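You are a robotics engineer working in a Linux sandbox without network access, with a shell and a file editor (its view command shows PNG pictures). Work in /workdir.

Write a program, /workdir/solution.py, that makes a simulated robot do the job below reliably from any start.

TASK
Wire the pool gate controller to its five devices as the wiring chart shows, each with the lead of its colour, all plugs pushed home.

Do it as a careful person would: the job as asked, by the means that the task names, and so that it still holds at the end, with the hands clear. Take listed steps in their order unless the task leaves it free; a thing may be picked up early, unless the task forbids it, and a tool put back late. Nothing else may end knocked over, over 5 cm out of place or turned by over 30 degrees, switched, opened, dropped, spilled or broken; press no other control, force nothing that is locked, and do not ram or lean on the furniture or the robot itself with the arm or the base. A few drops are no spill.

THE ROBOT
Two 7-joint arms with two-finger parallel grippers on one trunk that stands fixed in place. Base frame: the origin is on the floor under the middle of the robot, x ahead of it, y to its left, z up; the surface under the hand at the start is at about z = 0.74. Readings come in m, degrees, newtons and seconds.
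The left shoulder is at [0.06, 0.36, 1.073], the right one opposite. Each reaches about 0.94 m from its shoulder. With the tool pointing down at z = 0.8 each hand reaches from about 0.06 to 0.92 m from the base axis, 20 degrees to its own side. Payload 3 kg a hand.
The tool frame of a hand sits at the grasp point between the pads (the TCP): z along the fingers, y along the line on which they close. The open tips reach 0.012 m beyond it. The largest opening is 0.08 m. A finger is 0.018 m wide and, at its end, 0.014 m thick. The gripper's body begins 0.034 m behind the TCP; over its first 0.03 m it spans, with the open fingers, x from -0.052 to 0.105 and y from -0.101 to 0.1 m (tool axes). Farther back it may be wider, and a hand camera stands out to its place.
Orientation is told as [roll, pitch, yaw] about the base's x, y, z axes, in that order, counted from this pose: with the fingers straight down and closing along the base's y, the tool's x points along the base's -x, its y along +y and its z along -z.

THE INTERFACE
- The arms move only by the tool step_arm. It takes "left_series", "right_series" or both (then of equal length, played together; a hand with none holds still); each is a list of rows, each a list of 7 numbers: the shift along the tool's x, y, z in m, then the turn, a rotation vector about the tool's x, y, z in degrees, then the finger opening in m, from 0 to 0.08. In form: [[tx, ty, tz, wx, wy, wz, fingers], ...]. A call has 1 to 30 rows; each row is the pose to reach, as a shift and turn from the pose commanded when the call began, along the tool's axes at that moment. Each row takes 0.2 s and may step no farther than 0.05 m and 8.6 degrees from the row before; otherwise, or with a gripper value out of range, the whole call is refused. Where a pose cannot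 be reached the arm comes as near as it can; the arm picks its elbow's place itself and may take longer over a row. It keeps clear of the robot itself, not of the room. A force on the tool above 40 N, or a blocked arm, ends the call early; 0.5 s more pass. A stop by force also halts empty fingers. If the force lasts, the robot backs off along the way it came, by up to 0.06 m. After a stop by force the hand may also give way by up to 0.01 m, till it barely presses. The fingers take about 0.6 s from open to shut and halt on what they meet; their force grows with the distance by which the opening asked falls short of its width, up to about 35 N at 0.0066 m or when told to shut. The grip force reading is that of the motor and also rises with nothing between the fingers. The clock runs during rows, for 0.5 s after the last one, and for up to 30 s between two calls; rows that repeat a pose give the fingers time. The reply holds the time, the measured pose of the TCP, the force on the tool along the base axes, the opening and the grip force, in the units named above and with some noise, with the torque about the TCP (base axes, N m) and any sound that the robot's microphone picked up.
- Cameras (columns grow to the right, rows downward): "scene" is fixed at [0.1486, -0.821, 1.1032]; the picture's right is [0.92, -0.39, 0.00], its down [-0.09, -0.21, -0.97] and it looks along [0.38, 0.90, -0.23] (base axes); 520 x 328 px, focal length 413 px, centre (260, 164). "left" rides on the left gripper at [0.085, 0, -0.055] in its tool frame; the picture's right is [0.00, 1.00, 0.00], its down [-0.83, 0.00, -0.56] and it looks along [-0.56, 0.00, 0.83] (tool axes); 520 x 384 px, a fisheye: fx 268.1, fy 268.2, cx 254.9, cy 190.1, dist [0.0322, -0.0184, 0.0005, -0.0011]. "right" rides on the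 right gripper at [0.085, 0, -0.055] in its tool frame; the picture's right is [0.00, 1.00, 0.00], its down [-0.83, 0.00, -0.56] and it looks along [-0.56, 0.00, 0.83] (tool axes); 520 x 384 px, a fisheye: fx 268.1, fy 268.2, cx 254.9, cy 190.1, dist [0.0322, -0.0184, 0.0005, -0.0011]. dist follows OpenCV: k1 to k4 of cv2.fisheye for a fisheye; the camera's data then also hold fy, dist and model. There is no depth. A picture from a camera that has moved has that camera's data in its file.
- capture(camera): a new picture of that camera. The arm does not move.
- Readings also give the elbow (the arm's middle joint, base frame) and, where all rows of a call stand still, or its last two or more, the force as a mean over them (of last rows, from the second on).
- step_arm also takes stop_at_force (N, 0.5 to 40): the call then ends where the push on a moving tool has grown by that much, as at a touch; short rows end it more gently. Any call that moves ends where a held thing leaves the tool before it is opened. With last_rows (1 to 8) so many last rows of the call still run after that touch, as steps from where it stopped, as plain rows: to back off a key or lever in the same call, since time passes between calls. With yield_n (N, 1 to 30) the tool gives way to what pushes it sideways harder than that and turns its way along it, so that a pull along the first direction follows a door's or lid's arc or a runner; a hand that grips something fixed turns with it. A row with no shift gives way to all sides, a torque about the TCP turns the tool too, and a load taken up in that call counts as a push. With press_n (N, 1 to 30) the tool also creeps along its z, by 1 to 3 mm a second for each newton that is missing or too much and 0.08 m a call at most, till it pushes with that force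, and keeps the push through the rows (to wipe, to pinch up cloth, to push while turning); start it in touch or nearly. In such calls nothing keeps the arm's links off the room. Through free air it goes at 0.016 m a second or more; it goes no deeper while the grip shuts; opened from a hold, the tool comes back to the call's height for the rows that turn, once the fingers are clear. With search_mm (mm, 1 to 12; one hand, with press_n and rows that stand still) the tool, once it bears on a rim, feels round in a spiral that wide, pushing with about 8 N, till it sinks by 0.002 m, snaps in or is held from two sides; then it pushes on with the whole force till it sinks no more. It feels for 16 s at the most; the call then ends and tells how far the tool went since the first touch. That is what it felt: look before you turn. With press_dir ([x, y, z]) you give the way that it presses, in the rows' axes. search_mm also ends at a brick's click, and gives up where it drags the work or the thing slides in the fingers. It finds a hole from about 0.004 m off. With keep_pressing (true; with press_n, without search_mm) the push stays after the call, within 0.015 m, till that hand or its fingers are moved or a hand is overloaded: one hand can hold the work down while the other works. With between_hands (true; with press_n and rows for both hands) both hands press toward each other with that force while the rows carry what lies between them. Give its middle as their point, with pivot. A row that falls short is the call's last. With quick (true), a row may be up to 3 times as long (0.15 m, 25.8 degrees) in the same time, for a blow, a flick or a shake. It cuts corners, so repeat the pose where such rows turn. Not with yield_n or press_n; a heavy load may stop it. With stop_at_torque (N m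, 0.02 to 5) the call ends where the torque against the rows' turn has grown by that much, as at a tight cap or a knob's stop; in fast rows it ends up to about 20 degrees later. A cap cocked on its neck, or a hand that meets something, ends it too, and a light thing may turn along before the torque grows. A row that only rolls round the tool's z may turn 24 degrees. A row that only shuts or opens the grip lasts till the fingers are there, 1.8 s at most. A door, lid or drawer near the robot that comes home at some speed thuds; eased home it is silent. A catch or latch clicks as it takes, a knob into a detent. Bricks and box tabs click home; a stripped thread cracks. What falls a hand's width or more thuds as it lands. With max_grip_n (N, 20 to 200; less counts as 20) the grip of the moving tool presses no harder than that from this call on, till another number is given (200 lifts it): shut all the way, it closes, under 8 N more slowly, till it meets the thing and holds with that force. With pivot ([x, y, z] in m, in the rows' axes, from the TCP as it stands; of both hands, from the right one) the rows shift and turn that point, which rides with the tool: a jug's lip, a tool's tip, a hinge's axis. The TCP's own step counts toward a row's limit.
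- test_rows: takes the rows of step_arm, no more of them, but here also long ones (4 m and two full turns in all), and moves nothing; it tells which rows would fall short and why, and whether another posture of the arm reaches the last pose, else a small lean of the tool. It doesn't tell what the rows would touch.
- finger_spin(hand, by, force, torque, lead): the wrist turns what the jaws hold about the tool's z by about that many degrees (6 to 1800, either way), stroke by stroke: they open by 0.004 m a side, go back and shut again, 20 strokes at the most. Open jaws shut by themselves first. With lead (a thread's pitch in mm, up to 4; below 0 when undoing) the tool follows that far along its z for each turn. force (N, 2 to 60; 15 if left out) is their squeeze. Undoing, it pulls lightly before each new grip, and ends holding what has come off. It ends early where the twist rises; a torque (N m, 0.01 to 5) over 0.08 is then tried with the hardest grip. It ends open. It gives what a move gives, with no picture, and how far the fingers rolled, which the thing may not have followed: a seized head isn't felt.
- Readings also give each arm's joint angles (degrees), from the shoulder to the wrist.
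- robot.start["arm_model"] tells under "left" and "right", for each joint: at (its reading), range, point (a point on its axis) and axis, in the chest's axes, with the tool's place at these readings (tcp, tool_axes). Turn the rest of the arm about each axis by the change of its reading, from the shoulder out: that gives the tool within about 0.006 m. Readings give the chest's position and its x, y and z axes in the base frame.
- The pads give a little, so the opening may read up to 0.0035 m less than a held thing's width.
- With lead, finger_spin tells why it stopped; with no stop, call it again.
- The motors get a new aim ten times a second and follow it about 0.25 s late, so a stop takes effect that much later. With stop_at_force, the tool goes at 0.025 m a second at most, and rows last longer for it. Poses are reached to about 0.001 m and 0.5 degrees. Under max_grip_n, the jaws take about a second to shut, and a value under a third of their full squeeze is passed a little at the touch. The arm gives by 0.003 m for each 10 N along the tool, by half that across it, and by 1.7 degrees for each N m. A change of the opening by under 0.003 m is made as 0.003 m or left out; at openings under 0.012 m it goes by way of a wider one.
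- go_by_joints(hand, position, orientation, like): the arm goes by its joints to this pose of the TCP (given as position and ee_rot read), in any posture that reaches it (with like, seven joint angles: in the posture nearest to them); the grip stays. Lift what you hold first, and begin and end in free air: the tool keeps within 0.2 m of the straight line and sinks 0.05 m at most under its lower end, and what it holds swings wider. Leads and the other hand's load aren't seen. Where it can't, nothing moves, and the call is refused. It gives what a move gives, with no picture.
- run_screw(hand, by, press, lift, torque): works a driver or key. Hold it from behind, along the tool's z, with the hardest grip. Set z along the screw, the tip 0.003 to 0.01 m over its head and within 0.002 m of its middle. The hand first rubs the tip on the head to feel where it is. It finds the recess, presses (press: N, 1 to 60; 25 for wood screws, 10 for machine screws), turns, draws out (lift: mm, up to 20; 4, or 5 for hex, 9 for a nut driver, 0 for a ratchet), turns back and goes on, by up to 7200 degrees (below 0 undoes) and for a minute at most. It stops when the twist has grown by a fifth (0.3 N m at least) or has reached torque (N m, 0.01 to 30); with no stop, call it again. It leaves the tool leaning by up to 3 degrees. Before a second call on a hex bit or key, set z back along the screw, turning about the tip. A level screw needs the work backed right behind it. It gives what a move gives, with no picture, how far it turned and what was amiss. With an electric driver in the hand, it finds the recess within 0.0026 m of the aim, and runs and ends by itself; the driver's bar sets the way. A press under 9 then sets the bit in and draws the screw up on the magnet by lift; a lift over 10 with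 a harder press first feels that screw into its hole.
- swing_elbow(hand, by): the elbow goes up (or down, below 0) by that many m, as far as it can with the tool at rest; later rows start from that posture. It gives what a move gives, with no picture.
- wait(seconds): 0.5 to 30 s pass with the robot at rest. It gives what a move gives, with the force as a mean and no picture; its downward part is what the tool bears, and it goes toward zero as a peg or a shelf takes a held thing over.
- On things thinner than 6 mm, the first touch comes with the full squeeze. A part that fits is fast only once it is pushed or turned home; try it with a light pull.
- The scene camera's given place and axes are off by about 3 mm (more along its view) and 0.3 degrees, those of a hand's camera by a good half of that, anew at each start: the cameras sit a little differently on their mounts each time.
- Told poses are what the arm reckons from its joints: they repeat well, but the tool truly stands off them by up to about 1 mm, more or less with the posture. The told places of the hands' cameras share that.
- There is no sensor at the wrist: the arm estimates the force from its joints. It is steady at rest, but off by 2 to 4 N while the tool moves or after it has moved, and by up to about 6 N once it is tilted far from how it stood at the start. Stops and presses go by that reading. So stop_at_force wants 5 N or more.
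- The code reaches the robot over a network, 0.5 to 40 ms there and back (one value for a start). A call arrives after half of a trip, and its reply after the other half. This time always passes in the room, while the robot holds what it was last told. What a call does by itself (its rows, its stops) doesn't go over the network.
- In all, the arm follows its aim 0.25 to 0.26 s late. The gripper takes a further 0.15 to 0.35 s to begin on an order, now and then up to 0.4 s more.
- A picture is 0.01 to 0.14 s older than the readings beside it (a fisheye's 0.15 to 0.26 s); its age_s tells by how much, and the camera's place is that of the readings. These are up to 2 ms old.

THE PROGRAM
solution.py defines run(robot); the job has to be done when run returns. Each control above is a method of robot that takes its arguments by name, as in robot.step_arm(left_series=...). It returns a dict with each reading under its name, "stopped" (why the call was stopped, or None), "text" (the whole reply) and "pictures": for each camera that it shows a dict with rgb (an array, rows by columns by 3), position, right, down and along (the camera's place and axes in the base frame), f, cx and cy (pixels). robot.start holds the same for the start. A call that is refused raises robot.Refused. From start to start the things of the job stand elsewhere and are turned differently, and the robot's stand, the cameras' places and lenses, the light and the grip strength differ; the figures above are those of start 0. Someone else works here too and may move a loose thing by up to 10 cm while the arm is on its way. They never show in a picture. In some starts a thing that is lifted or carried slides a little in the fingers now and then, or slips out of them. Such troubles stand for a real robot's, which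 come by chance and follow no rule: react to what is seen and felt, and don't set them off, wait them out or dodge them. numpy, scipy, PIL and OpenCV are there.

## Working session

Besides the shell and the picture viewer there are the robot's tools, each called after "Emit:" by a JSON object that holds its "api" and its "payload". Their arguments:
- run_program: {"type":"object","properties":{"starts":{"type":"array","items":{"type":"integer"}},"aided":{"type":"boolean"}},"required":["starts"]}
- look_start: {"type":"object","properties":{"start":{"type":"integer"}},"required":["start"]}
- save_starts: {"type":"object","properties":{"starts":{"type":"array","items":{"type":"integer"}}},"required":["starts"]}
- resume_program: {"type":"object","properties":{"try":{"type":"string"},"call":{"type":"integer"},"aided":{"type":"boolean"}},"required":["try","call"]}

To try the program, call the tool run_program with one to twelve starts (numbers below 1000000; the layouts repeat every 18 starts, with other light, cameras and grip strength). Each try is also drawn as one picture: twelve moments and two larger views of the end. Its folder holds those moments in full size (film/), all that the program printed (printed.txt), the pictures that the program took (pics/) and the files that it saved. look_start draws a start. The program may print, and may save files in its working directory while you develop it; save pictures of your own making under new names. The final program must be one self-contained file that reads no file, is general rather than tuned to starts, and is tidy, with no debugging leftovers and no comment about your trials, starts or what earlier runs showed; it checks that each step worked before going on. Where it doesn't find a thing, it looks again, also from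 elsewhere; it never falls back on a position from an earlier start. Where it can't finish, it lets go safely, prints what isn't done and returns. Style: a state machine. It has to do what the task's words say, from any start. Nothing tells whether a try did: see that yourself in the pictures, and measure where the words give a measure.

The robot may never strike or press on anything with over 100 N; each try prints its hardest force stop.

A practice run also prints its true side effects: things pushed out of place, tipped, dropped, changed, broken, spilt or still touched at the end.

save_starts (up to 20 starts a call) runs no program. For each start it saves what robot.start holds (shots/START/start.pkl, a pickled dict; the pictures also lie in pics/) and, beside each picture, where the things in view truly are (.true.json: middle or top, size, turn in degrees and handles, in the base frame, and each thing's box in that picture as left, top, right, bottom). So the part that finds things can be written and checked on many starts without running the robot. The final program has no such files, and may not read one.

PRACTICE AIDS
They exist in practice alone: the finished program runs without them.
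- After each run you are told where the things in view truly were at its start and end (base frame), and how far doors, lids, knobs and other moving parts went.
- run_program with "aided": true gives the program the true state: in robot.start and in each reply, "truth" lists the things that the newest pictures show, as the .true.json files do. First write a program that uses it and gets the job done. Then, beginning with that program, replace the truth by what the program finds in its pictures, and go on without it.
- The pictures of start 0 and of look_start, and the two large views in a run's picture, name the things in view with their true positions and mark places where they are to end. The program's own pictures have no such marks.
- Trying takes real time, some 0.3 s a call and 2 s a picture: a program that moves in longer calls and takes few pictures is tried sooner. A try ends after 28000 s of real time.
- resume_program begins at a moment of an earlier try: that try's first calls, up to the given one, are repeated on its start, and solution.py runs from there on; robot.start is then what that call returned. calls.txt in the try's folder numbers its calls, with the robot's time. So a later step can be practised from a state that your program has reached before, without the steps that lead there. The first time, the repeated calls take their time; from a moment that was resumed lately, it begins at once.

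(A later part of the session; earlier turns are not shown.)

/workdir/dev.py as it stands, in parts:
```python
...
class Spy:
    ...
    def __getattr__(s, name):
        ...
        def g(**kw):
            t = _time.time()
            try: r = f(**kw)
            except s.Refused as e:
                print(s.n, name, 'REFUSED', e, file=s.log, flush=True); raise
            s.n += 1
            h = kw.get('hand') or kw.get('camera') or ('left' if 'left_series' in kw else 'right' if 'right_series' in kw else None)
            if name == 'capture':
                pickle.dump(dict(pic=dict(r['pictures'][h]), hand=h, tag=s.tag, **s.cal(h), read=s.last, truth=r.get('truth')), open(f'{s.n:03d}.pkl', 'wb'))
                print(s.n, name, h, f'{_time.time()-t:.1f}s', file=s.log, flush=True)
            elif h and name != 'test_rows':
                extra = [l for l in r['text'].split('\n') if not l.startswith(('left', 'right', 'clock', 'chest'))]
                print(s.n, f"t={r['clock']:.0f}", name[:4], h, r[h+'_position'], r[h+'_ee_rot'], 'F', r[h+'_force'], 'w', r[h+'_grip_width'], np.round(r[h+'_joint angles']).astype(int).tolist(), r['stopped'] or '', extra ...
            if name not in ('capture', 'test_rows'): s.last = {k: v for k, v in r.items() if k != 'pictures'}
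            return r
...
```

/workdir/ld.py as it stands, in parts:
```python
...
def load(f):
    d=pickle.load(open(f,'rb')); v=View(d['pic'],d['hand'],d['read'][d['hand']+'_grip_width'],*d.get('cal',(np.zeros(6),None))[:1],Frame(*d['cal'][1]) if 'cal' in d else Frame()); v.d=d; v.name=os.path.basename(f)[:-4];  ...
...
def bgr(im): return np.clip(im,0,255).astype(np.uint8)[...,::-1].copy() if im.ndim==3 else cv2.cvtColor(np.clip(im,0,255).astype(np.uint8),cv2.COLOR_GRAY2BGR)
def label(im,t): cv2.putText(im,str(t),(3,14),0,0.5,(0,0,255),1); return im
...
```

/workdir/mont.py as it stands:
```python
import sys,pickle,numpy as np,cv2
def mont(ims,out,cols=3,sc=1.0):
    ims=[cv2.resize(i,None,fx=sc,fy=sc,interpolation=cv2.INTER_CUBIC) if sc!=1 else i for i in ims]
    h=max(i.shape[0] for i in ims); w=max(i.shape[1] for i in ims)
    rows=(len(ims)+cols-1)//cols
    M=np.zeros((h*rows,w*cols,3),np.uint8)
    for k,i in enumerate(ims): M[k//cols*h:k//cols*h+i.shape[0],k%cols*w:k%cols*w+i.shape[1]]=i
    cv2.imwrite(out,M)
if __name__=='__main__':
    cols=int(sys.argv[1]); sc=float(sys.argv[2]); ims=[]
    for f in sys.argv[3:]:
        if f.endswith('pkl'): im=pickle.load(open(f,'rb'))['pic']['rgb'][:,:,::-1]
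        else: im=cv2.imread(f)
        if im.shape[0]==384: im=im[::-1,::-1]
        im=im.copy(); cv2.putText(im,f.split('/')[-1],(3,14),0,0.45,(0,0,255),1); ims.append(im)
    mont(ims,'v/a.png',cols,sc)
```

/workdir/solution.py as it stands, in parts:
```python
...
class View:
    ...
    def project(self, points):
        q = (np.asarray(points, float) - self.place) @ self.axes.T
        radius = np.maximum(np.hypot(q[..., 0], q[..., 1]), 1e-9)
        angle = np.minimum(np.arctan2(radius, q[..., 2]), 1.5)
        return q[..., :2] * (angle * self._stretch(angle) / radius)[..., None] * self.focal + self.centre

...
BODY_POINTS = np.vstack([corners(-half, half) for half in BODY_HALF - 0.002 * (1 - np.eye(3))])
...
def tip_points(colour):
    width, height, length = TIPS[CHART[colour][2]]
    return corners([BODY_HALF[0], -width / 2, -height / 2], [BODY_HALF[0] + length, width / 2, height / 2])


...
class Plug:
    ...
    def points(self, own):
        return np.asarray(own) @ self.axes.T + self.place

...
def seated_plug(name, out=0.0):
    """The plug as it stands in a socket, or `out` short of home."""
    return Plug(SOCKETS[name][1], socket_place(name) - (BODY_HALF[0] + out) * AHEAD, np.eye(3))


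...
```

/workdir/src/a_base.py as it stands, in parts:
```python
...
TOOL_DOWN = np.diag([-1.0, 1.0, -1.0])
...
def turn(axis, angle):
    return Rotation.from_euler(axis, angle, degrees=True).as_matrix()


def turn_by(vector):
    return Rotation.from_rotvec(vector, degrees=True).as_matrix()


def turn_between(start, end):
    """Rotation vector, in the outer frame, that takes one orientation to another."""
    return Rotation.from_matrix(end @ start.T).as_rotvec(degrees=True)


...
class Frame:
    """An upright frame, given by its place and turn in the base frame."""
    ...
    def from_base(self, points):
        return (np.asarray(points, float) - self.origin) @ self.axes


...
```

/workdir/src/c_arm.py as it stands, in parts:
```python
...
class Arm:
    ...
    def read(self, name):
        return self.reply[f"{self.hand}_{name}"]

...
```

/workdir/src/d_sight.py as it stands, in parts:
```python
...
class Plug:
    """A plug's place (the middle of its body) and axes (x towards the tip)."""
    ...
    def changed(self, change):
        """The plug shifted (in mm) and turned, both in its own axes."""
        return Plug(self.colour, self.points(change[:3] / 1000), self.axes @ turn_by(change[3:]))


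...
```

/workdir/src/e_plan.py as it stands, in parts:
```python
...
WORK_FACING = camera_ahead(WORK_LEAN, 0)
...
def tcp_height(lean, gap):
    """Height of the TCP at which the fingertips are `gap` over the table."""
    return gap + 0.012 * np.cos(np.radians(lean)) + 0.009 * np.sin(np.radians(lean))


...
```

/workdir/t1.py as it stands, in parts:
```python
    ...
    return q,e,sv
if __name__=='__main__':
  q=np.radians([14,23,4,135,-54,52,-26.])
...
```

```bash
cd /workdir; ls -l --time-style=+%T runs/017_start2/story.txt runs/017_start[145]/story.txt solution.py | cut -c25-; grep -E "^(18[6-9]|19[0-8]) " runs/017_start2/log.txt | cut -c1-330
cat > ov.py <<'E'
from ld import *
def edges(im,v,p,col,sc,o):
    for part in (BODY_POINTS,tip_points(p.colour)):
        h=cv2.convexHull((((v.project(p.points(part))+.5-o)*sc-.5)*8).astype(np.int32)); cv2.polylines(im,[h],True,col,1,cv2.LINE_AA,3)
def tile(v,p,half=(60,45),sc=3,draw=True):
    c=v.project(p.place).round().astype(int); o=np.clip(c-[half[1],half[0]],0,None)
    im=cv2.resize(bgr(v.rgb[o[1]:o[1]+2*half[0],o[0]:o[0]+2*half[1]]),None,fx=sc,fy=sc,interpolation=cv2.INTER_CUBIC)
    if draw: edges(im,v,p,(255,255,255),sc,o)
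    return label(im,v.name)
E
python - <<'E'
from ov import *
ims=[]
for n,name in ((233,'card reader'),(657,'card reader'),(297,'network box'),(356,'exit button'),(388,'EXIT'),(424,'POWER'),(511,'gate strike')):
    v=load(f'runs/017_start2/{n:03d}.pkl'); ims.append(tile(v,seated_plug(name),(45,30),3.5))
for n in (191,197,225,447):
    v=load(f'runs/017_start2/{n:03d}.pkl'); ims.append(label(cv2.resize(bgr(v.rgb[70:385,150:360]),None,fx=1,fy=1),n))
mont(ims,'v/a.png',7)
E
```

```text
 13186 22:06:17 runs/017_start1/story.txt
  5631 21:32:33 runs/017_start2/story.txt
 11489 21:59:41 runs/017_start4/story.txt
 11143 21:58:54 runs/017_start5/story.txt
 73495 21:12:23 solution.py
186 t=253 step right [0.5716, -0.311, 0.756] [0.2, 35.1, 89.1] F [-1.3, -0.6, 0.6] w 0.0143 [-35, 52, 52, 119, -82, 76, -21]   0.9s
187 t=254 step right [0.5711, -0.3114, 0.8342] [0.3, 35.1, 89.1] F [-0.6, 0.0, 0.5] w 0.0143 [-41, 43, 60, 122, -74, 78, -26]   1.9s
188 t=258 step right [0.6338, -0.2961, 0.8343] [0.0, 34.9, 179.9] F [-1.6, 1.3, -1.2] w 0.0144 [-55, 44, 55, 127, -119, 27, -86]   7.4s
189 t=259 step right [0.6533, -0.2957, 0.7981] [0.0, 34.9, 179.9] F [-1.1, -0.8, -1.0] w 0.0144 [-51, 52, 52, 121, -123, 29, -86]   2.3s
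191 capture right 0.9s
192 t=262 step right [0.6723, -0.2946, 0.7943] [0.2, 30.7, -179.5] F [0.1, 1.0, 0.7] w 0.0144 [-48, 53, 50, 117, -111, 28, -97]   2.3s
193 t=270 step right [0.6811, -0.2953, 0.8008] [-0.5, 29.7, -179.7] F [-1.8, 0.1, -1.2] w 0.0144 [-47, 52, 49, 116, -106, 27, -101] stopped in row 5 (right hand): it sank and bears again, or is held from two sides; the commanded pose is now the measured one ['the right tool went since the first touch: [0.0053, -0.0012, 0.0068]',
194 t=272 step right [0.6564, -0.2951, 0.8007] [-0.5, 29.6, -179.7] F [-0.5, 1.7, -0.6] w 0.0144 [-48, 49, 49, 120, -109, 26, -96]   2.0s
195 t=273 step right [0.6553, -0.2941, 0.7945] [0.0, 30.2, -180.0] F [-0.2, -0.5, 0.5] w 0.0144 [-48, 50, 49, 120, -112, 27, -94]   1.1s
197 capture right 0.9s
198 t=275 step right [0.5892, -0.2949, 0.8331] [0.4, 35.0, -179.5] F [1.4, -0.6, -1.0] w 0.0144 [-57, 39, 56, 134, -124, 26, -78]   1.9s
```

View /workdir/v/a.png

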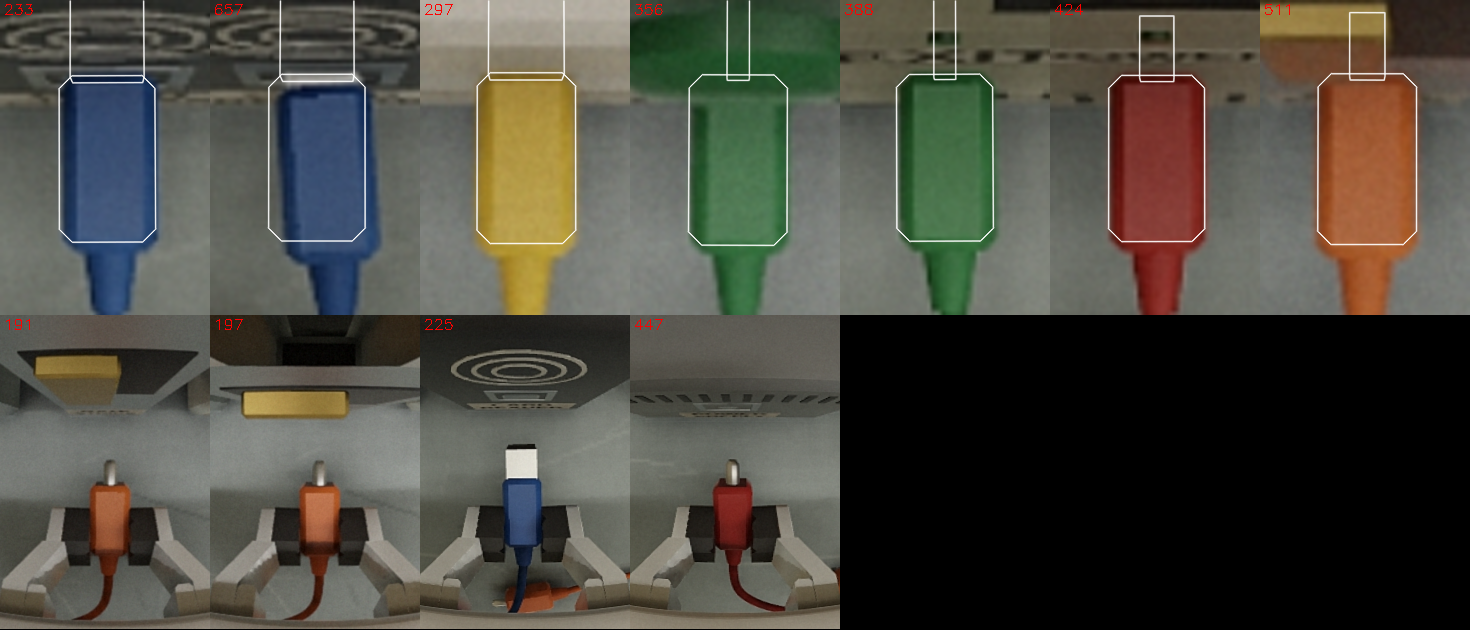

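```bash
cd /workdir; cat > st.py <<'E'
import sys,re
L=open(f'runs/{sys.argv[1]}/story.txt').read().split('\n'); out=[]
for l in L:
    if not l.strip(): continue
    n,_,r=l.partition(' '); r=r.strip()
    if r.startswith('#'):
        r=re.sub(r' (l35|g1|g2|o28|o23|reach8)(?= )','',r).replace('plug in','IN'); out.append(n+r)
    elif not out: out.append(l)
    elif r.startswith('took'): w=float(r.split()[-1])*1000; out[-1]+='' if 13.5<w<15 or 1.5<w<3.5 else f' w{w:.0f}'
    elif r.startswith('gap'): out[-1]+=' g'+r.split()[-2]
    elif r.startswith('release') : out[-1]+=' ='+r.split()[-1]
    elif r.startswith('reseat') : out[-1]+=' R'
    elif r.startswith('aim'): out[-1]+=f' |{n}'+re.sub(r'\s+',' ',r).replace('[ ','[').replace(' push','').replace('aim','')
    elif r.startswith('push'): out[-1]+=' |'+re.sub(r'\s+',' ',r).replace('[ ','[').replace("{'snap'} release",'S').replace('push ','P')
    else: out[-1]+=f' |{n} '+re.sub(r'\s+',' ',r)
a,b=(int(x) for x in sys.argv[2:4]) if len(sys.argv)>3 else (0,99)
print('\n'.join(x[:230] for x in out[a:b]))
E
python st.py 017_start1 0 34; echo; python st.py 017_start4 0 26; echo;  python st.py 017_start5 0 26
```

```text
42#0 move l yellow->NETWORK at[-84, 413] y78 reach-4 hy-102 c0.7 |51 laid [-216. 404.] -80
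66#1 move l orange->STRIKE at[-85, 325] y86 reach59 hy56 l42 o18 c0.6 |75 laid [-173. 190.] 100
89#2 move r orange->gate strike at[-99, -284] y-94 reach83 hy-37 o29 c0.9 |98 laid [-156. -218.] -100
112#3 rake left
131#4 move l red->power supply at[-39, 257] y59 reach59 hy34 o18 c0.6 |140 laid [-133. 154.] 80
154#5 rake right
173#6 move r red->POWER at[-21, -287] y-61 reach71 hy-46 l42 o14 c0.5 |182 laid [-203. -150.] -100
196#7 IN l blue->card reader at[-152, 332] y88 hy88 o22 c0.1 |208 [-1. 0.7 -0.6] [-0.1 1.4 1.1] 0.65 |P[-0.3 -0.5 0.6] S g1.5 =1
228#8 IN r green->exit button at[-107, -368] y-75 hy-75 c0.0 |240 [-0.2 -0.2 -0.1] [0. 1.6 -0.4] 0.83 |P[-0.8 -0.7 0.3] S g1.6 =1 g1.6 R g1.5 =2
273#9 move r orange->gate strike at[-105, -298] y-69 hy-69 l15 c0.2 |282 laid [-154. -364.] -80
297#10 IN r orange->gate strike at[-156, -362] y-77 hy-77 c0.0 |309 [-1.2 -0.5 0.9] [-0. 1. -0.9] 0.76 |P[-0.8 -1.1 1.4] S g1.1 =3
329#11 IN r yellow->network box at[-184, -154] y-96 hy-96 g6 c0.4 |341 [0.1 -0.5 0.1] [0. 0.7 -0.7] 1.0 |P[0.2 -0.9 1. ] S g1.5 =3 g1.4 R g1.2 =4
395#12 IN r red->POWER at[-204, -226] y-90 hy-90 c0.2 |399 ! take the plug is not where it was
432#13 IN l red->power supply at[-110, 205] y12 hy12 g6 c0.3 |444 [1.3 0.5 -1.4] [-0. 1.3 0.3] 1.0 |P[-29.1 0.5 2.9] set() aim |450 [0.1 -0. -0.4] [-0. 1.5 -0.2] 1.0 |P[-16.4 1.9 1. ] set() withdraw |456 laid [-204. 293.] 60 gNone
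482#14 move l blue->card reader at[-50, 225] y-20 reach47 hy-48 o18 c0.5 |492 laid [-154. 216.] -20
507#15 IN l green->EXIT at[-220, 180] y114 hy114 g6 c0.4 |519 [6.9 0.9 -0.1] [-0.1 -6. 1.9] 0.71 |P[-30.7 0.7 0.6] set() aim |525 [-0.3 -0.4 0.2] [0. 0.7 -1.2] 0.87 |P[-30.8 -0.5 0.9] set() withdraw |530 ! lay the lead did not com
546#16 IN l yellow->NETWORK at[-95, 117] y48 hy48 c0.0 |558 [0.4 0.8 -0.4] [-0. 1.2 0.8] 0.85 |P[0.1 -0.4 -0.2] S g1.7 =3 g1.7 R g1.5 =4
590#17 IN l blue->card reader at[-109, 206] y-28 hy-28 c0.0 |603 [1. 0.1 -0.7] [-0. 1.2 0.2] 1.0 |P[-0.3 -0.7 0.7] S g1.6 =4 g1.5 R g1.5 =5
636#18 IN l red->power supply at[-146, 348] y48 hy48 c0.0 |648 [-1.3 0.8 0.6] [-0. 0.5 0.2] 0.88 |P[-17.4 0.4 8.6] set() aim |655 [-2.5 -0.3 0.5] [-0. -0.3 -0.5] 0.8 |P[-29.2 -1.9 4.9] set() withdraw |660 laid [-141. 332.] 80
674#19 IN l orange->STRIKE at[-179, 107] y102 hy102 g6 c0.4 |686 [-2.7 0.8 1.5] [-0. 0.5 0.1] 0.83 |P[-0.6 -0.5 1.5] S g0.1 =6
710#20 IN l red->power supply at[-137, 341] y48 hy48 g6 c0.4 |722 [-1.8 0.5 3.1] [-0.1 -1.3 0.6] 0.9 |P[-0.6 -0.3 3.2] S g0.4 =7
742#21 move r green->EXIT at[-172, -91] y-100 hy-100 g6 c0.4 |752 laid [-133. -120.] 0
767#22 IN r green->EXIT at[-125, -121] y-47 hy-47 c0.0 |780 [-0.6 -0. 2. ] [-0.1 0. -1. ] 0.97 |P[-32.2 -0.8 2.5] set() aim |786 [0.2 0. -0.9] [0. 1.4 0.7] 1.0 |P[-31.7 -0.3 1. ] set() withdraw |791 laid [-131. -115.] -40
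805#23 IN r green->EXIT at[-126, -120] y-52 hy-52 c0.0 |818 [-0.5 -0.2 -0.2] [0. 0.8 -0.3] 1.0 |P[-32.3 -0.4 1.3] set() aim |824 [0.2 0.2 -0.2] [0. 0.8 0.6] 1.0 |P[-31.4 -0.6 0.2] set() withdraw |829 laid [-133. -120.] 0
844#24 IN r green->EXIT at[-128, -122] y-48 hy-48 c0.0 |857 [-1.4 -0.1 0.2] [0. 1.1 -1.1] 1.0 |P[-32.2 -0.8 0.6] set() aim |863 [0.1 -0.1 1.1] [-0. -0.6 0. ] 0.97 |P[-32.9 -0.5 2.7] set() withdraw |868 laid [-131. -115.] -40
882#25 move l blue->READER at[-116, -1] y-75 hy-75 g6 c0.4 |893 laid [-171. 8.] -80
908#26 IN l blue->READER at[-171, 0] y-101 hy-101 c0.0 |918 ! carry the plug did not come along
936#27 IN r blue->READER at[-135, -74] y-63 hy-63 g6 c0.4 |948 [2.2 -0.3 -1. ] [0.1 0. -0.9] 1.0 |P[-30.6 -0.5 1.1] set() aim |954 [0.1 0.3 0. ] [0. 1. 0.5] 1.0 |P[-25.9 -2. -0.7] set() withdraw |960 laid [-199. -52.] -100
974#28 IN r blue->READER at[-201, -63] y-99 hy-99 c0.0 |987 [-0.2 -0.2 -0.3] [0.1 2.1 -0.7] 1.0 |P[-31.1 -0.7 0.3] set() aim |993 [-0.1 0.3 -0.1] [0. 0.3 0.1] 0.85 |P[-30.7 -0.7 0.3] set() withdraw |998 laid [-199. -52.] -100
1012#29 IN r red->POWER at[-225, -130] y-133 hy-141 o32 c0.2 |1024 [-1.3 -0.4 1.2] [-0.1 0.9 -1.6] 0.79 |P[-29.2 -2.5 4. ] set() aim |1030 [0. 0.2 0.4] [-0.1 -0.4 0.8] 1.0 |P[-0.3 -0.7 2.3] S g0.9 =8
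1054#30 move l green->EXIT at[-62, -34] y-52 reach131 hy30 o18 c1.7 |1058 ! take the plug is not where it was
1071#31 move l green->EXIT at[-62, -34] y-50 reach143 hy-5 o18 c1.7 |1076 ! take the plug is not where it was
1089#32 move l green->EXIT at[-62, -34] y-54 reach203 hy54 o14 c1.8
1113#33 move l green->EXIT at[-62, -34] y-54 reach203 hy61 o14 c1.8

43#0 move r green->exit button at[-77, -394] y-84 reach71 hy-54 o18 c0.6 |52 laid [-203. -190.] -100
66#1 move l blue->card reader at[-103, 434] y97 hy97 l15 c0.2 |75 laid [-139. 412.] 100
90#2 move l red->power supply at[-47, 211] y89 reach71 hy22 l42 o29 c1.0 |99 laid [-167. 210.] 80
113#3 move l orange->STRIKE at[-73, 303] y78 reach227 hy58 o18 c2.0 w1
137#4 move l blue->READER at[-43, -135] y-88 reach167 hy-33 l42 c1.9 |146 ! take the jaws closed on nothing
160#5 move l blue->READER at[-39, -131] y-96 reach203 hy-48 l42 o18 c1.9
186#6 IN l blue->card reader at[-142, 465] y119 hy119 c0.0 |198 [2.4 -0.4 -0.7] [-0.1 0.4 -0.2] 0.85 |P[-0.6 -0.5 0.7] S g1.3 =1
218#7 IN r green->exit button at[-251, -274] y-115 hy-115 c0.0 |230 [0.3 -0.5 -0.3] [-0. 0.8 -0.3] 0.91 |P[-0.7 -0.1 -0. ] S g1.3 =2
250#8 IN l red->power supply at[-169, 271] y81 hy81 o22 c0.1 |262 [0.5 -0.7 2.9] [-0. -6. -0.7] 0.88 |P[-30.7 -2. 5.1] set() aim |268 [0.7 0.2 2.7] [0. -4.5 0.6] 1.0 withdraw |270 laid [-216. 192.] 80
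284#9 IN r orange->gate strike at[-133, -319] y-80 hy-88 o32 c0.2 |296 [0.7 -0.3 -0.4] [-0.1 1.2 0.4] 0.82 |P[-0.5 -0.1 0.4] S g0.7 =3
316#10 IN r blue->READER at[-57, -21] y-37 hy-29 g6 o32 c0.6 |328 [1. 0.4 0.2] [-0. -0.2 0.1] 0.96 |P[-0.4 0.6 1.3] S g1.5 =4
347#11 IN l yellow->NETWORK at[-209, 374] y95 hy95 c0.0 |359 [2.5 -0.6 -1.1] [-0.1 0.2 -0.1] 0.9 |P[-0.6 -1.1 -0.1] S g1.6 =4 g1.5 R g1.7 =4 g1.7 R g1.7 =4 g1.8 R g1.5 =4 g1.6 R g1.8 =4 g1.5 R
453#12 IN l green->EXIT at[-190, 140] y119 hy119 g6 c0.4 missing yellow |465 [1.5 -0.5 -0.2] [-0. 0. -0.1] 0.88 |P[-1.1 -0.7 1.2] S g0.4 =5
504#13 IN l red->power supply at[-217, 212] y10 hy10 c0.0 missing yellow |516 [0. -0.1 6.7] [-0. -2.3 0. ] 0.75 |P[-0.4 -0.5 7.8] S g0.3 =6
556#14 IN l orange->STRIKE at[-157, 198] y84 hy84 g6 c0.4 missing yellow |568 [0.7 -0.7 1.1] [-0. -0.3 -0.6] 0.75 |P[-0.8 -0.8 1.1] S g0.4 =7
612#15 IN r yellow->network box at[-190, -200] y-48 hy-48 g6 c0.4 missing yellow |624 [0.3 -0.4 0.5] [-0. 0.1 -0.4] 0.95 |P[0. -0.2 1.8] S g1.4 =8
665#16 move r red->POWER at[-167, -170] y-83 hy-83 g6 c0.4 missing yellow |674 laid [-214. -72.] -100 g0.8 g1.3 g0.5 g0.2 g1.5 |700 inspect reseat 7 g1.3 R g1.1 =8
744#17 move r yellow->NETWORK at[-70, -373] y-39 reach47 hy-39 o18 c0.5 missing red |753 laid [-163. -334.] -80
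767#18 IN r yellow->NETWORK at[-139, -387] y-48 hy-48 c0.0 |777 ! aim no way to the socket
792#19 move l yellow->NETWORK at[-111, 17] y64 reach-4 hy80 l15 g6 o35 c1.2 |802 laid [-118. -23.] 20
816#20 move r yellow->NETWORK at[-95, -7] y55 reach83 hy70 o14 c0.5 |826 laid [-177. -96.] -20
841#21 IN r yellow->NETWORK at[-114, -71] y61 hy61 c0.0 w20 |851 laid [-131. -5.] 40
866#22 IN r red->POWER at[-200, -137] y-77 hy-77 g6 c0.4 |878 [0.5 -0.2 0.1] [-0. 0.8 0.3] 0.86 |P[-26.7 6.2 4.3] set() aim |884 [-0.2 -0.3 0.6] [-0. 0.9 -0.6] 0.82 |P[-0.2 0. 0.8] S g0.5 =9
908#23 move r yellow->NETWORK at[-97, 74] y80 reach167 hy28 o14 c1.7
933#24 move r yellow->NETWORK at[-94, 72] y80 reach167 hy25 o14 c1.7
958#25 move r yellow->NETWORK at[-91, 73] y76 reach179 hy26 o14 c1.7

43#0 move l orange->STRIKE at[-89, 355] y93 reach59 hy43 c0.7 |52 laid [-190. 362.] 100
66#1 move r red->POWER at[-94, -361] y-95 reach71 hy-38 c0.8 |75 laid [-145. -402.] -100
90#2 move l red->power supply at[-46, 100] y83 reach71 hy33 l42 c0.8 |101 laid [-173. 30.] 100
115#3 IN l blue->card reader at[-149, 341] y90 hy90 c0.0 |127 [-0.4 0.4 -0.3] [-0.1 1.1 0.8] 1.0 |P[-0.6 0.6 -0.3] S g1.9 =0 g1.8 R g1.8 =0 g1.6 R g1.9 =0 g1.8 R g1.8 =0 g2.0 R g1.9 =0 g1.7 R
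222#4 IN r yellow->network box at[-183, -219] y-84 hy-84 o22 c0.1 missing blue |234 [0.5 -0.7 1.2] [0. -0. -0.8] 0.96 |P[-0.5 -0.5 1.8] S g1.8 =0 g2.0 R g2.0 =0 g1.8 R g1.8 =0 g1.9 R g1.8 =0 g2.0 R g2.0 =0 g1.7 R
330#5 IN r green->exit button at[-202, -406] y-24 hy-24 c0.0 missing yellow blue |331 ! take no way over the place
364#6 IN l red->power supply at[-158, 111] y94 hy94 c0.0 missing yellow blue |376 [-2.1 0.2 4.4] [0.1 -0.5 -0. ] 0.9 |P[-0.6 0.5 -0.8] S g0.8 =1
416#7 IN r orange->gate strike at[-99, -123] y-68 hy-68 g6 c0.4 missing yellow blue |428 [-0. -0.5 1.2] [0. -1. 0.3] 0.97 |P[-30. -0.9 3.1] set() aim |434 [0.3 0. 0.4] [0.1 0.1 0.1] 0.97 |P[-30.2 -0.1 3.4] set() withdraw |439 laid
473#8 IN r orange->gate strike at[-153, -288] y-41 hy-41 o22 c0.1 missing yellow blue |485 [-1. -0.8 2. ] [0. 0.7 0.3] 1.0 |P[-0.9 -0.9 2.4] S g1.8 =1 g1.7 R g1.7 =1 g1.5 R g1.9 =1 g1.7 R g1.8 =1 g1.5 R g1.9 =1 g1.4 R
580#9 IN r green->exit button at[-202, -406] y-23 hy-39 o35 c0.4 missing yellow orange blue |581 ! take no way over the place
614#10 IN l yellow->NETWORK at[-222, 113] y100 hy100 g6 c0.4 missing yellow orange blue |626 [-0.8 0.3 -0.1] [-0. 0.8 0.6] 1.0 |P[0.2 0.6 1.7] S g1.9 =1 g1.8 R g1.6 =1 g1.5 R g1.5 =2
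691#11 IN l orange->STRIKE at[-208, 182] y102 hy102 g6 c0.4 missing yellow orange blue |703 [-0.9 0.2 1.1] [0. 9.7 0.8] 1.0 |P[0.4 -0.8 0.1] S g1.2 =3
748#12 move r green->EXIT at[-131, 17] y79 reach-4 hy-93 g6 o32 c1.1 missing yellow orange blue |759 laid [-153. 43.] -120 g0.9 g1.8 |773 inspect reseat 2 g1.9 R g1.7 =2 g1.7 R g2.1 =2 g1.6 R
833#13 move r orange->gate strike at[-96, -83] y-73 reach47 hy-80 o14 c2.4 missing yellow blue |844 laid [-184. -72.] -100
878#14 IN r orange->gate strike at[-182, -89] y-109 hy-109 g6 c0.4 missing yellow blue |888 ! aim no way to the socket
925#15 IN l green->EXIT at[-144, 24] y76 hy76 g6 c0.4 missing yellow blue |939 [-1.6 0.4 0.2] [0. 2.1 0.4] 0.86 |P[-0.7 -0.2 0.9] S g0.5 =3
979#16 IN r green->exit button at[-211, -417] y-113 hy-113 c0.0 missing red yellow blue |991 [-1.8 -1.3 0.1] [0. 1.4 -0.1] 0.88 |P[-0.7 -1.2 1.2] S g1.7 =3 g1.7 R g1.9 =3 g1.9 R g1.9 =3 g1.8 R g1.7 =3 g1.8 R g1.8 =3 g1.9 R
1086#17 move r orange->gate strike at[-138, -247] y-169 reach-4 hy-169 l15 g6 c0.8 missing green yellow blue |1095 laid [-201. -136.] 100
1130#18 IN r orange->gate strike at[-204, -138] y-59 hy-59 g6 c0.2 missing green yellow blue |1140 ! aim no way to the socket
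1177#19 move r blue->READER at[-117, -184] y-71 reach47 hy-61 o14 c0.4 missing green yellow blue |1186 laid [-178. -94.] -80
1220#20 IN r blue->READER at[-170, -142] y-75 hy-75 c0.0 missing green red yellow blue |1232 [-0.2 -1. -0.9] [-0. 0.4 0. ] 0.96 |P[-1. -1. 0.2] S g1.3 =4
1271#21 IN r orange->gate strike at[-116, -294] y11 hy11 g6 c0.4 missing green red yellow blue |1283 [-1.4 -0.9 3. ] [-0.1 0.1 -0.8] 0.94 |P[-53.2 -1.4 15.7] set() aim |1287 ! aim no way to the socket
1323#22 move r red->POWER at[-100, -171] y-89 reach-4 hy-73 l15 g6 o35 c1.2 missing green yellow blue |1332 laid [-184. -92.] -100
1366#23 IN r red->POWER at[-189, -110] y-137 hy-137 c0.0 missing green yellow blue |1378 [-2.1 -0.8 2.9] [-0.1 -0.5 0.1] 0.97 |P[-30.5 -1.4 5.1] set() aim |1384 [0. 0.1 2. ] [-0. -4.3 0.1] 0.89 |P[-31. -1.6 8.8] set() withdraw |13
1423#24 IN r red->POWER at[-184, -105] y-75 hy-75 c0.0 missing green yellow blue |1435 [-0.7 -0.8 -0.3] [0.1 6.9 -1. ] 0.97 |P[-0.3 -1.4 -0.4] S g0.6 =5
1478#25 IN r orange->gate strike at[-118, -289] y19 hy19 g6 o22 c0.3 missing green yellow blue |1489 ! aim no way to the socket
```

```bash
cd /workdir; f(){ grep -E "^($2) " runs/$1/log.txt | sed -E 's/; the commanded pose is now the measured one//g; s/w 0.0[0-9]+ \[[^]]*\]//' | cut -c1-260; }; f 017_start1 "778|78[1-4]|78[78]"; echo; f 017_start1 "94[69]|950|95[56]"; echo; f 017_start1 "44[256]|45[12]"; echo; f 017_start1 "238|24[12]"; echo;  f 017_start5 "42[69]|430"; grep -h "first touch" runs/017_start*/log.txt | sed -E 's/.* F (\[[^]]*\]).*hand\): ([^;]*);.*touch: (\[[^]]*\]).*/\2/' | cut -c1-100| sort | uniq -c; head -1 runs/017_start1/printed.txt; python - <<'E'
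import pickle
print(pickle.load(open('runs/017_start1/780.pkl','rb'))['cal'][1], pickle.load(open('runs/017_start5/428.pkl','rb'))['cal'][1])
E
```

```text
778 t=1092 step right [0.6984, 0.0907, 0.7985] [-0.4, 34.8, 179.9] F [3.6, -0.9, 0.6]    1.9s
781 t=1094 step right [0.7159, 0.0904, 0.7963] [0.0, 35.2, -178.9] F [1.6, -1.4, 1.3]    1.6s
782 t=1098 step right [0.7257, 0.0895, 0.7992] [0.1, 34.7, -179.1] F [0.3, 0.0, 2.2]  stopped in row 5 (right hand): it sank and bears again, or is held from two sides ['the right tool went since the first touch: [0.0072, -0.0016, 0.0028]', 'stopped in row 5 (
783 t=1100 step right [0.7004, 0.0896, 0.7988] [0.0, 34.5, -179.1] F [2.8, -0.9, 0.3]    1.8s
784 t=1101 step right [0.6997, 0.09, 0.7964] [0.0, 34.5, -179.1] F [2.7, -0.6, 1.5]    0.9s
787 t=1103 step right [0.7149, 0.0908, 0.7975] [-0.1, 36.7, -179.7] F [1.4, -1.4, -0.5]    1.5s
788 t=1106 step right [0.7258, 0.09, 0.7985] [0.7, 36.3, -179.4] F [-0.4, -2.7, 0.1]  stopped in row 5 (right hand): it sank and bears again, or is held from two sides ['the right tool went since the first touch: [0.0065, -0.0003, 0.0004]', 'stopped in row 5 (

946 t=1329 step right [0.6999, -0.0894, 0.8032] [-0.3, 35.0, -180.0] F [1.6, -0.5, 1.3]    1.6s
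949 t=1331 step right [0.7141, -0.0893, 0.8039] [-0.2, 34.9, -179.5] F [0.3, -0.7, 2.0]    2.2s
950 t=1339 step right [0.7245, -0.0899, 0.8053] [0.1, 32.1, -179.8] F [-0.4, -0.3, -1.2]  stopped in row 5 (right hand): it sank and bears again, or is held from two sides ['the right tool went since the first touch: [0.0046, 0.0001, 0.0013]', 'stopped in row 
955 t=1344 step right [0.7143, -0.0904, 0.8036] [0.2, 36.6, -179.7] F [-0.4, 0.8, 0.5]    2.5s
956 t=1362 step right [0.7255, -0.0897, 0.8047] [-0.7, 35.4, 178.8] F [-10.1, -2.3, 1.1]   ['the right tool went since the first touch: [0.0054, 0.0004, 0.001]'] 34.0s

442 t=567 step left [0.7025, 0.3356, 0.8032] [-0.1, 34.9, 179.8] F [1.8, -0.3, 2.9]    2.1s
445 t=570 step left [0.7178, 0.334, 0.8046] [0.0, 36.1, 179.9] F [2.1, -0.9, 4.0]    2.4s
446 t=581 step left [0.7265, 0.3355, 0.8074] [-0.4, 32.7, 178.5] F [1.6, -2.0, 2.8]  stopped in row 5 (left hand): it sank and bears again, or is held from two sides ['the left tool went since the first touch: [0.0032, 0.0007, 0.0029]', 'stopped in row 5 (left
451 t=586 step left [0.7175, 0.3343, 0.8048] [-0.2, 37.9, 180.0] F [3.8, -1.3, 1.7]    2.5s
452 t=604 step left [0.7266, 0.3353, 0.8035] [1.2, 35.6, -179.6] F [-6.0, -1.2, -4.5]   ['the left tool went since the first touch: [0.0039, 0.0005, -0.001]'] 34.7s

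238 t=315 step right [0.699, -0.2091, 0.7994] [0.0, 35.3, 179.8] F [1.7, -0.7, 0.5]    1.5s
241 t=318 step right [0.7152, -0.2098, 0.7988] [0.0, 36.6, -179.3] F [2.0, -0.8, -0.6]    1.7s
242 t=322 step right [0.7315, -0.2101, 0.7989] [-0.8, 34.6, 179.5] F [3.0, -0.4, 1.8]  stopped in row 5 (right hand): it sank and bears again, or is held from two sides ['the right tool went since the first touch: [0.0099, 0.0001, 0.001]', 'heard: snap', 'stop

426 t=532 step right [0.5535, -0.2446, 0.8036] [0.0, 35.0, 179.9] F [0.3, 0.1, 1.5]    3.8s
429 t=535 step right [0.57, -0.2439, 0.8024] [-0.2, 34.2, 179.7] F [0.4, 0.9, 2.3]    3.6s
430 t=540 step right [0.5784, -0.2449, 0.8056] [0.6, 32.0, -180.0] F [0.6, 2.1, 1.3]  stopped in row 5 (right hand): it sank and bears again, or is held from two sides ['the right tool went since the first touch: [0.0053, -0.0008, 0.0031]', 'stopped in row 5 (
      1 1285 t=1620 step right [0.5563, -0.2452, 0.8117] [-1.9, 34.6, 179.5] F [-5.1, 2.5, -0.1] w 0.0143 [-
      1 1539 t=1978 step right [0.5559, -0.242, 0.8115] [-1.5, 34.9, 179.4] F [-5.6, 3.8, 2.1] w 0.014 [-64,
      1 1555 t=2198 step left [0.7195, 0.0858, 0.8099] [0.5, 33.8, -179.7] F [-5.1, -2.2, 2.2] w 0.0142 [-25
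      1 1561 t=2220 step left [0.7248, 0.0942, 0.8116] [-4.6, 33.6, 176.6] F [-6.5, -1.3, 0.9] w 0.0142 [-22
      1 1592 t=2059 step right [0.5561, -0.2433, 0.8084] [-1.9, 34.6, 178.3] F [-17.5, 0.3, 3.5] w 0.014 [-6
      1 1692 t=2194 step right [0.5549, -0.24, 0.8101] [-0.3, 31.9, 178.9] F [-7.5, 0.8, 1.9] w 0.0143 [-63,
      1 1745 t=2273 step right [0.5535, -0.2406, 0.8095] [-3.3, 31.2, 178.1] F [-4.7, 0.9, 1.4] w 0.014 [-64
      1 1798 t=2351 step right [0.5556, -0.2412, 0.808] [-0.1, 32.9, 178.9] F [-7.0, 0.7, 3.1] w 0.0143 [-62
      1 1851 t=2432 step right [0.5556, -0.2415, 0.8099] [0.1, 32.5, 178.8] F [-17.6, -0.2, 5.5] w 0.0143 [-
      1 452 t=604 step left [0.7266, 0.3353, 0.8035] [1.2, 35.6, -179.6] F [-6.0, -1.2, -4.5] w 0.0142 [-45,
      1 650 t=892 step left [0.7298, 0.3352, 0.8018] [0.8, 34.2, 179.5] F [-4.6, -0.3, -5.5] w 0.0144 [-48, 
      1 880 t=1204 step right [0.6795, 0.0472, 0.8028] [4.3, 34.7, -178.6] F [-9.3, -8.4, -6.0] w 0.014 [-4,
      1 956 t=1362 step right [0.7255, -0.0897, 0.8047] [-0.7, 35.4, 178.8] F [-10.1, -2.3, 1.1] w 0.0142 [-
     65 it sank and bears again, or is held from two sides
take: the plug is not where it was
(np.float64(0.7532767779652957), np.float64(0.0003932986695990355), np.float64(0.7397729200023017), np.float64(0.010226310644982268)) (np.float64(0.6037966038587805), np.float64(0.05049718662853838), np.float64(0.7400802670133495), np.float64(0.06529555192870026))
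```

```bash
cd /workdir; cat > aims.py <<'E'
from ov import *
import re
def aims(runs):
    out=[]
    for r in runs:
        cur=None
        for l in open(r+'/story.txt'):
            m=re.match(r'\d+ #\d+ plug in \w (\w+)->(.*?) at',l)
            if m: cur=dict(colour=m[1],socket=m[2],first=True)
            m=re.search(r'took.* g(\d) ',l)
            if m and cur: cur['gap']=0.006 if m[1]=='6' else 0.0015
            m=re.match(r'(\d+) +aim \[(.*?)\] \[(.*?)\]',l)
            if m and cur:
                v=load(f'{r}/{int(m[1]):03d}.pkl'); rd=v.d['read']; F=Frame(*v.d['cal'][1]); h=v.hand
                place=F.from_base(rd[h+'_position']); facing=F.axes.T@turn('xyz',rd[h+'_ee_rot'])@TOOL_DOWN
                R=facing@WORK_FACING.T; rise=tcp_height(35,cur['gap'])-0.0075
                a=dict(cur,v=v,run=r[5:],n=int(m[1]),guess=Plug(cur['colour'],place+R@[0.008,0,-rise],R),est=np.array((m[2]+' '+m[3]).split(),float),z=None); out.append(a); cur['first']=False
            m=re.match(r"\d+ +push \[(.*?)\] \{.*snap",l)
            if m and cur and out[-1]['first']: out[-1]['z']=out[-1]['est'][2]-float(m[1].split()[2])+0.8
    return out
if __name__=='__main__':
    A=aims(sorted(glob.glob('runs/017_*'))); print(len(A))
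    want=[('017_start4',516),('017_start4',262),('017_start1',780),('017_start1',519),('017_start5',376),('017_start5',703),('017_start1',722),('017_start2',191),('017_start1',208),('017_start4',359),('017_start5',127),('017_start1',240),('017_start5',428),('017_start2',447)]
    mont([tile(a['v'],a['guess'].changed(np.array([5.,0,0,0,0,0])),(85,36),3,False) for w in want for a in A if (a['run'],a['n'])==w],'v/a.png',7)
E
python aims.py
```

```text
87
```

View /workdir/v/a.png

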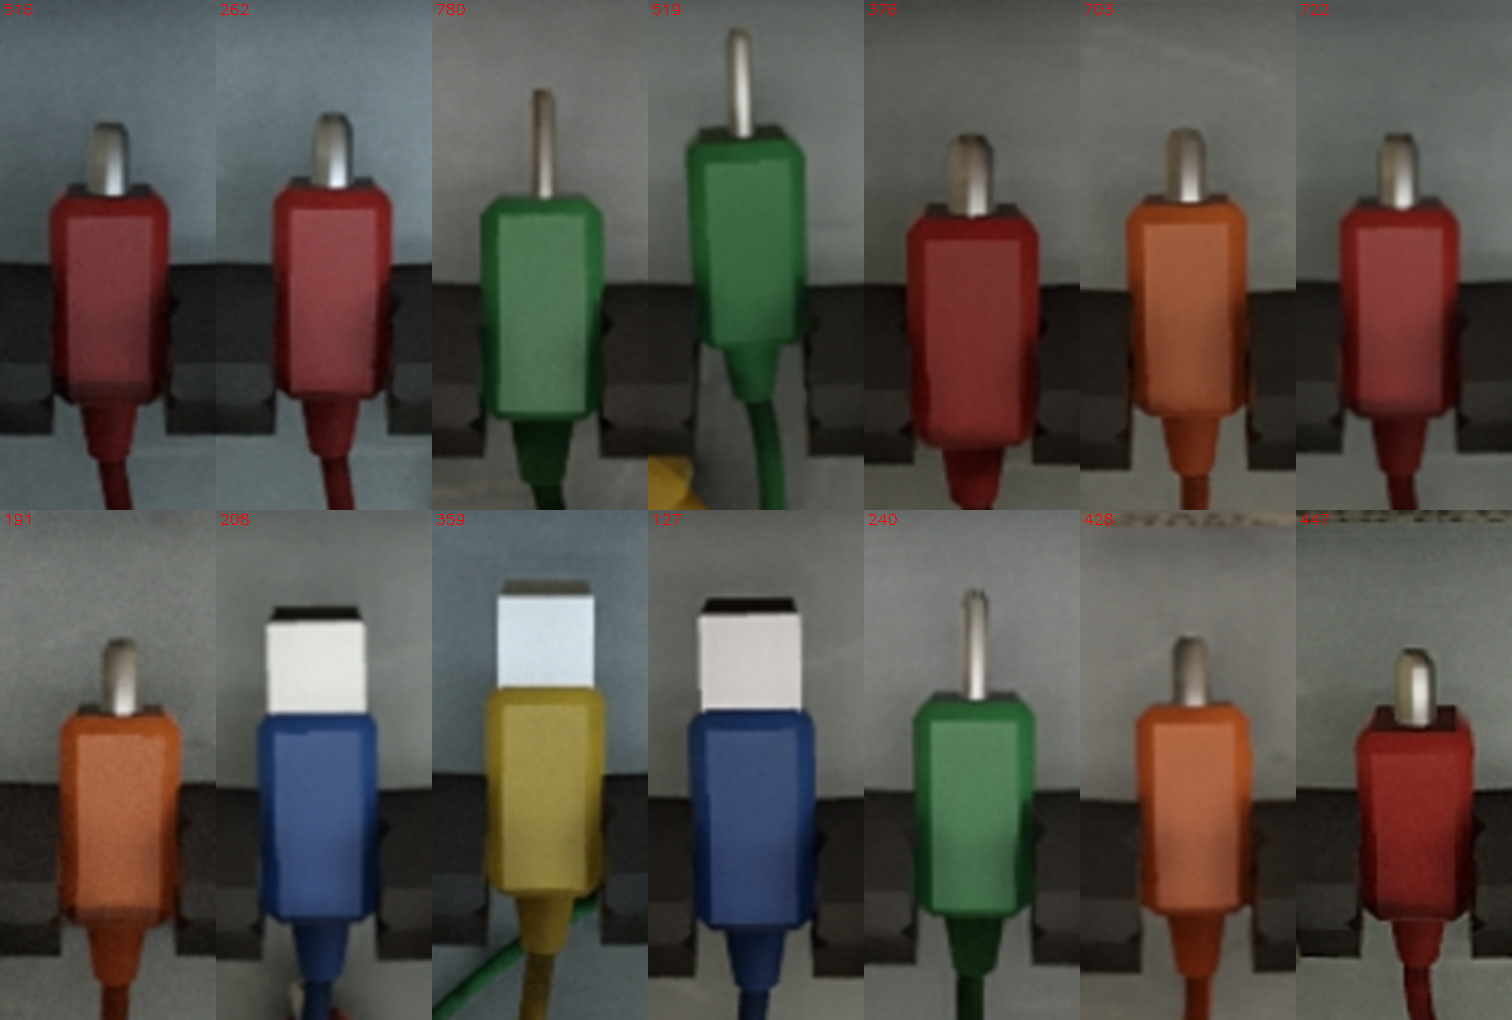

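```bash
cd /workdir; cat > w1.py <<'E'
from aims import *
from scipy.optimize import minimize
def wire(L=13,W=7.5,c=2.3,ce=2.3):
    s=[]
    for sg in (1,-1):
        for y,z in ((W-c,W),(W,W-c)):
            for a,b in ((-L+ce+.5,-0.5),(0.5,L-ce-.5)): s.append([[a,sg*y,z],[b,sg*y,z]])
        for x,z in ((L-ce,W),(L,W-c)): s.append([[sg*x,-4.5,z],[sg*x,4.5,z]])
    s=np.array(s)/1000
    return np.linspace(s[:,0],s[:,1],7,axis=1)
def score(v,img,g,ch,w):
    ch=np.atleast_2d(ch); top=np.array([0,0,.0075]); ray=g.points(top)-v.place; ray=ray/ray[2]
    axes=g.axes@turn_by(np.c_[0*ch[:,0],ch[:,3:]]); at=g.points(top+np.c_[ch[:,:2],0*ch[:,0]]/1000)+ch[:,2:3]*ray/1000
    px=v.project(np.einsum('nij,spj->nspi',axes,w-top)+at[:,None,None])
    t=px[:,:,-1]-px[:,:,0]; n=(t[...,::-1]*[1,-1]/np.linalg.norm(t,axis=-1,keepdims=True))[:,:,None]*0.7
    smp=lambda p:cv2.remap(img,p.reshape(len(ch),-1,2).astype(np.float32),None,cv2.INTER_CUBIC).reshape(p.shape[:3]+(3,)).mean(2)
    d=np.linalg.norm(smp(px+n)-smp(px-n),axis=-1)
    return np.sqrt(d+0.01),axes,at-axes@top
def fit(v,g,w,span=(10,2.5,7,20,4)):
    img=np.log(cv2.GaussianBlur(v.rgb.astype(np.float32),(0,0),0.5)+12); best=np.zeros(5); span=np.array(span,float)
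    for sc,cnt in ((1,(51,17,9,9,5)),(.25,(25,9,9,11,5)),(.08,(13,9,9,13,5)),(.03,(9,9,9,9,5))):
        for ax in ((1,2,4),(0,2,3)):
            gr=np.array(list(itertools.product(*[np.linspace(-1,1,cnt[k])*span[k]*sc if k in ax and span[k] else [0] for k in range(5)])))+best
            s,axes,pl=score(v,img,g,gr,w); k=np.argmax(s.mean(1)); best=gr[k]
    return Plug(g.colour,pl[k],axes[k]),s[k]
if __name__=='__main__':
    A=[a for a in aims(sorted(glob.glob('runs/017_*'))) if a['first']]
    N=[a for a in A if a['z'] is not None and abs(a['z'])<1.2]; print(len(A),len(N))
    for par in [(13,7.5,2.3,2.3),(13,7.5,2.0,2.0),(13,7.5,2.6,2.6),(13.3,7.5,2.3,2.3),(13.3,7.5,2.3,2.6),(13,7.5,2.3,1.9),(13,7.5,2.3,2.7),(12.7,7.5,2.3,2.3)]:
        E=[];t=time.time()
        for a in N:
            p,s=fit(a['v'],a['guess'],wire(*par)); E.append(np.r_[(p.place-a['guess'].place)*1000,turn_between(a['guess'].axes,p.axes)[1:],s.mean()])
        E=np.array(E); print(par,np.median(E,0).round(2),(1.48*np.median(abs(E-np.median(E,0)),0)).round(2),E[:,-1].mean().round(4),round((time.time()-t)/len(N),2))
E
python w1.py
```

```text
70 34
(13, 7.5, 2.3, 2.3) [-0.28 -0.44  0.83  9.47  0.13  0.67] [1.16 0.78 1.07 1.8  0.56 0.04] 0.6763 0.16
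(13, 7.5, 2.0, 2.0) [-0.66 -0.53 -0.89  8.37  0.13  0.66] [1.36 0.78 1.79 5.22 0.57 0.03] 0.6644 0.17
(13, 7.5, 2.6, 2.6) [ 0.35 -0.38  3.18  9.25  0.1   0.64] [1.01 0.82 1.5  4.04 0.71 0.05] 0.6498 0.16
(13.3, 7.5, 2.3, 2.3) [-0.43 -0.45  0.28  5.33  0.12  0.67] [0.94 0.75 1.38 2.17 0.62 0.05] 0.6775 0.16
(13.3, 7.5, 2.3, 2.6) [-0.32 -0.44  0.28  8.51  0.1   0.67] [1.27 0.74 1.34 3.86 0.6  0.04] 0.6748 0.16
(13, 7.5, 2.3, 1.9) [ 0.45 -0.47  1.3   5.14  0.14  0.68] [1.21 0.73 1.67 3.16 0.67 0.03] 0.6774 0.16
(13, 7.5, 2.3, 2.7) [-0.28 -0.48  1.36 14.02  0.19  0.67] [1.19 0.73 1.32 4.21 0.69 0.04] 0.6705 0.17
(12.7, 7.5, 2.3, 2.3) [-0.24 -0.48  2.01 12.6   0.07  0.66] [1.12 0.73 1.07 2.53 0.63 0.03] 0.6693 0.17
```

```bash
cd /workdir; cat > w2.py <<'E'
from w1 import *
A=[a for a in aims(sorted(glob.glob('runs/017_*'))) if a['first']]
N=[a for a in A if a['z'] is not None and abs(a['z'])<1.2]
R=[]
for a in N:
    v=a['v']; p,s=fit(v,a['guess'],wire(13.5,7.5,2.3,2.3),(10,2.5,0,0,4)); img=np.log(cv2.GaussianBlur(v.rgb.astype(np.float32),(0,0),0.5)+12)
    def f(q): return -score(v,img,p,[q[4],q[5],0,0,0],wire(*q[:4]))[0].mean()
    x0=np.array([13.5,7.5,2.3,2.3,0,0]); r=minimize(f,x0,method='Nelder-Mead',options=dict(initial_simplex=np.vstack([x0,x0+.3*np.eye(6)]))); R.append(r.x[:4])
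R=np.array(R); q=np.c_[R,R[:,0]-R[:,3],R[:,1]-R[:,2]]; print(np.median(q,0).round(2),(1.48*np.median(abs(q-np.median(q,0)),0)).round(2))
par=np.median(R,0)
for par in (par,(13.5,7.5,2.25,2.25),(13.6,7.5,2.25,2.25)):
    E=[]
    for a in N:
        p,s=fit(a['v'],a['guess'],wire(*par)); E.append(np.r_[(p.place-a['guess'].place)*1000,turn_between(a['guess'].axes,p.axes)[1:],s.mean()])
    E=np.array(E); print(par,np.median(E,0).round(2),E.std(0).round(2),E[:,-1].mean().round(4))
E
python w2.py
```

```text
[13.64  7.46  2.23  2.26 11.4   5.25] [0.16 0.1  0.14 0.21 0.35 0.09]
[13.63756299  7.45555227  2.22500677  2.26114246] [-0.11 -0.51  1.18  4.04  0.07  0.68] [1.08 0.65 1.84 7.59 0.78 0.04] 0.681
(13.5, 7.5, 2.25, 2.25) [-0.38 -0.5  -0.    2.93  0.02  0.67] [1.   0.65 1.6  5.52 0.84 0.04] 0.6783
(13.6, 7.5, 2.25, 2.25) [-0.38 -0.5   0.63  2.49  0.12  0.68] [1.03 0.64 1.75 6.57 0.72 0.04] 0.6798
```

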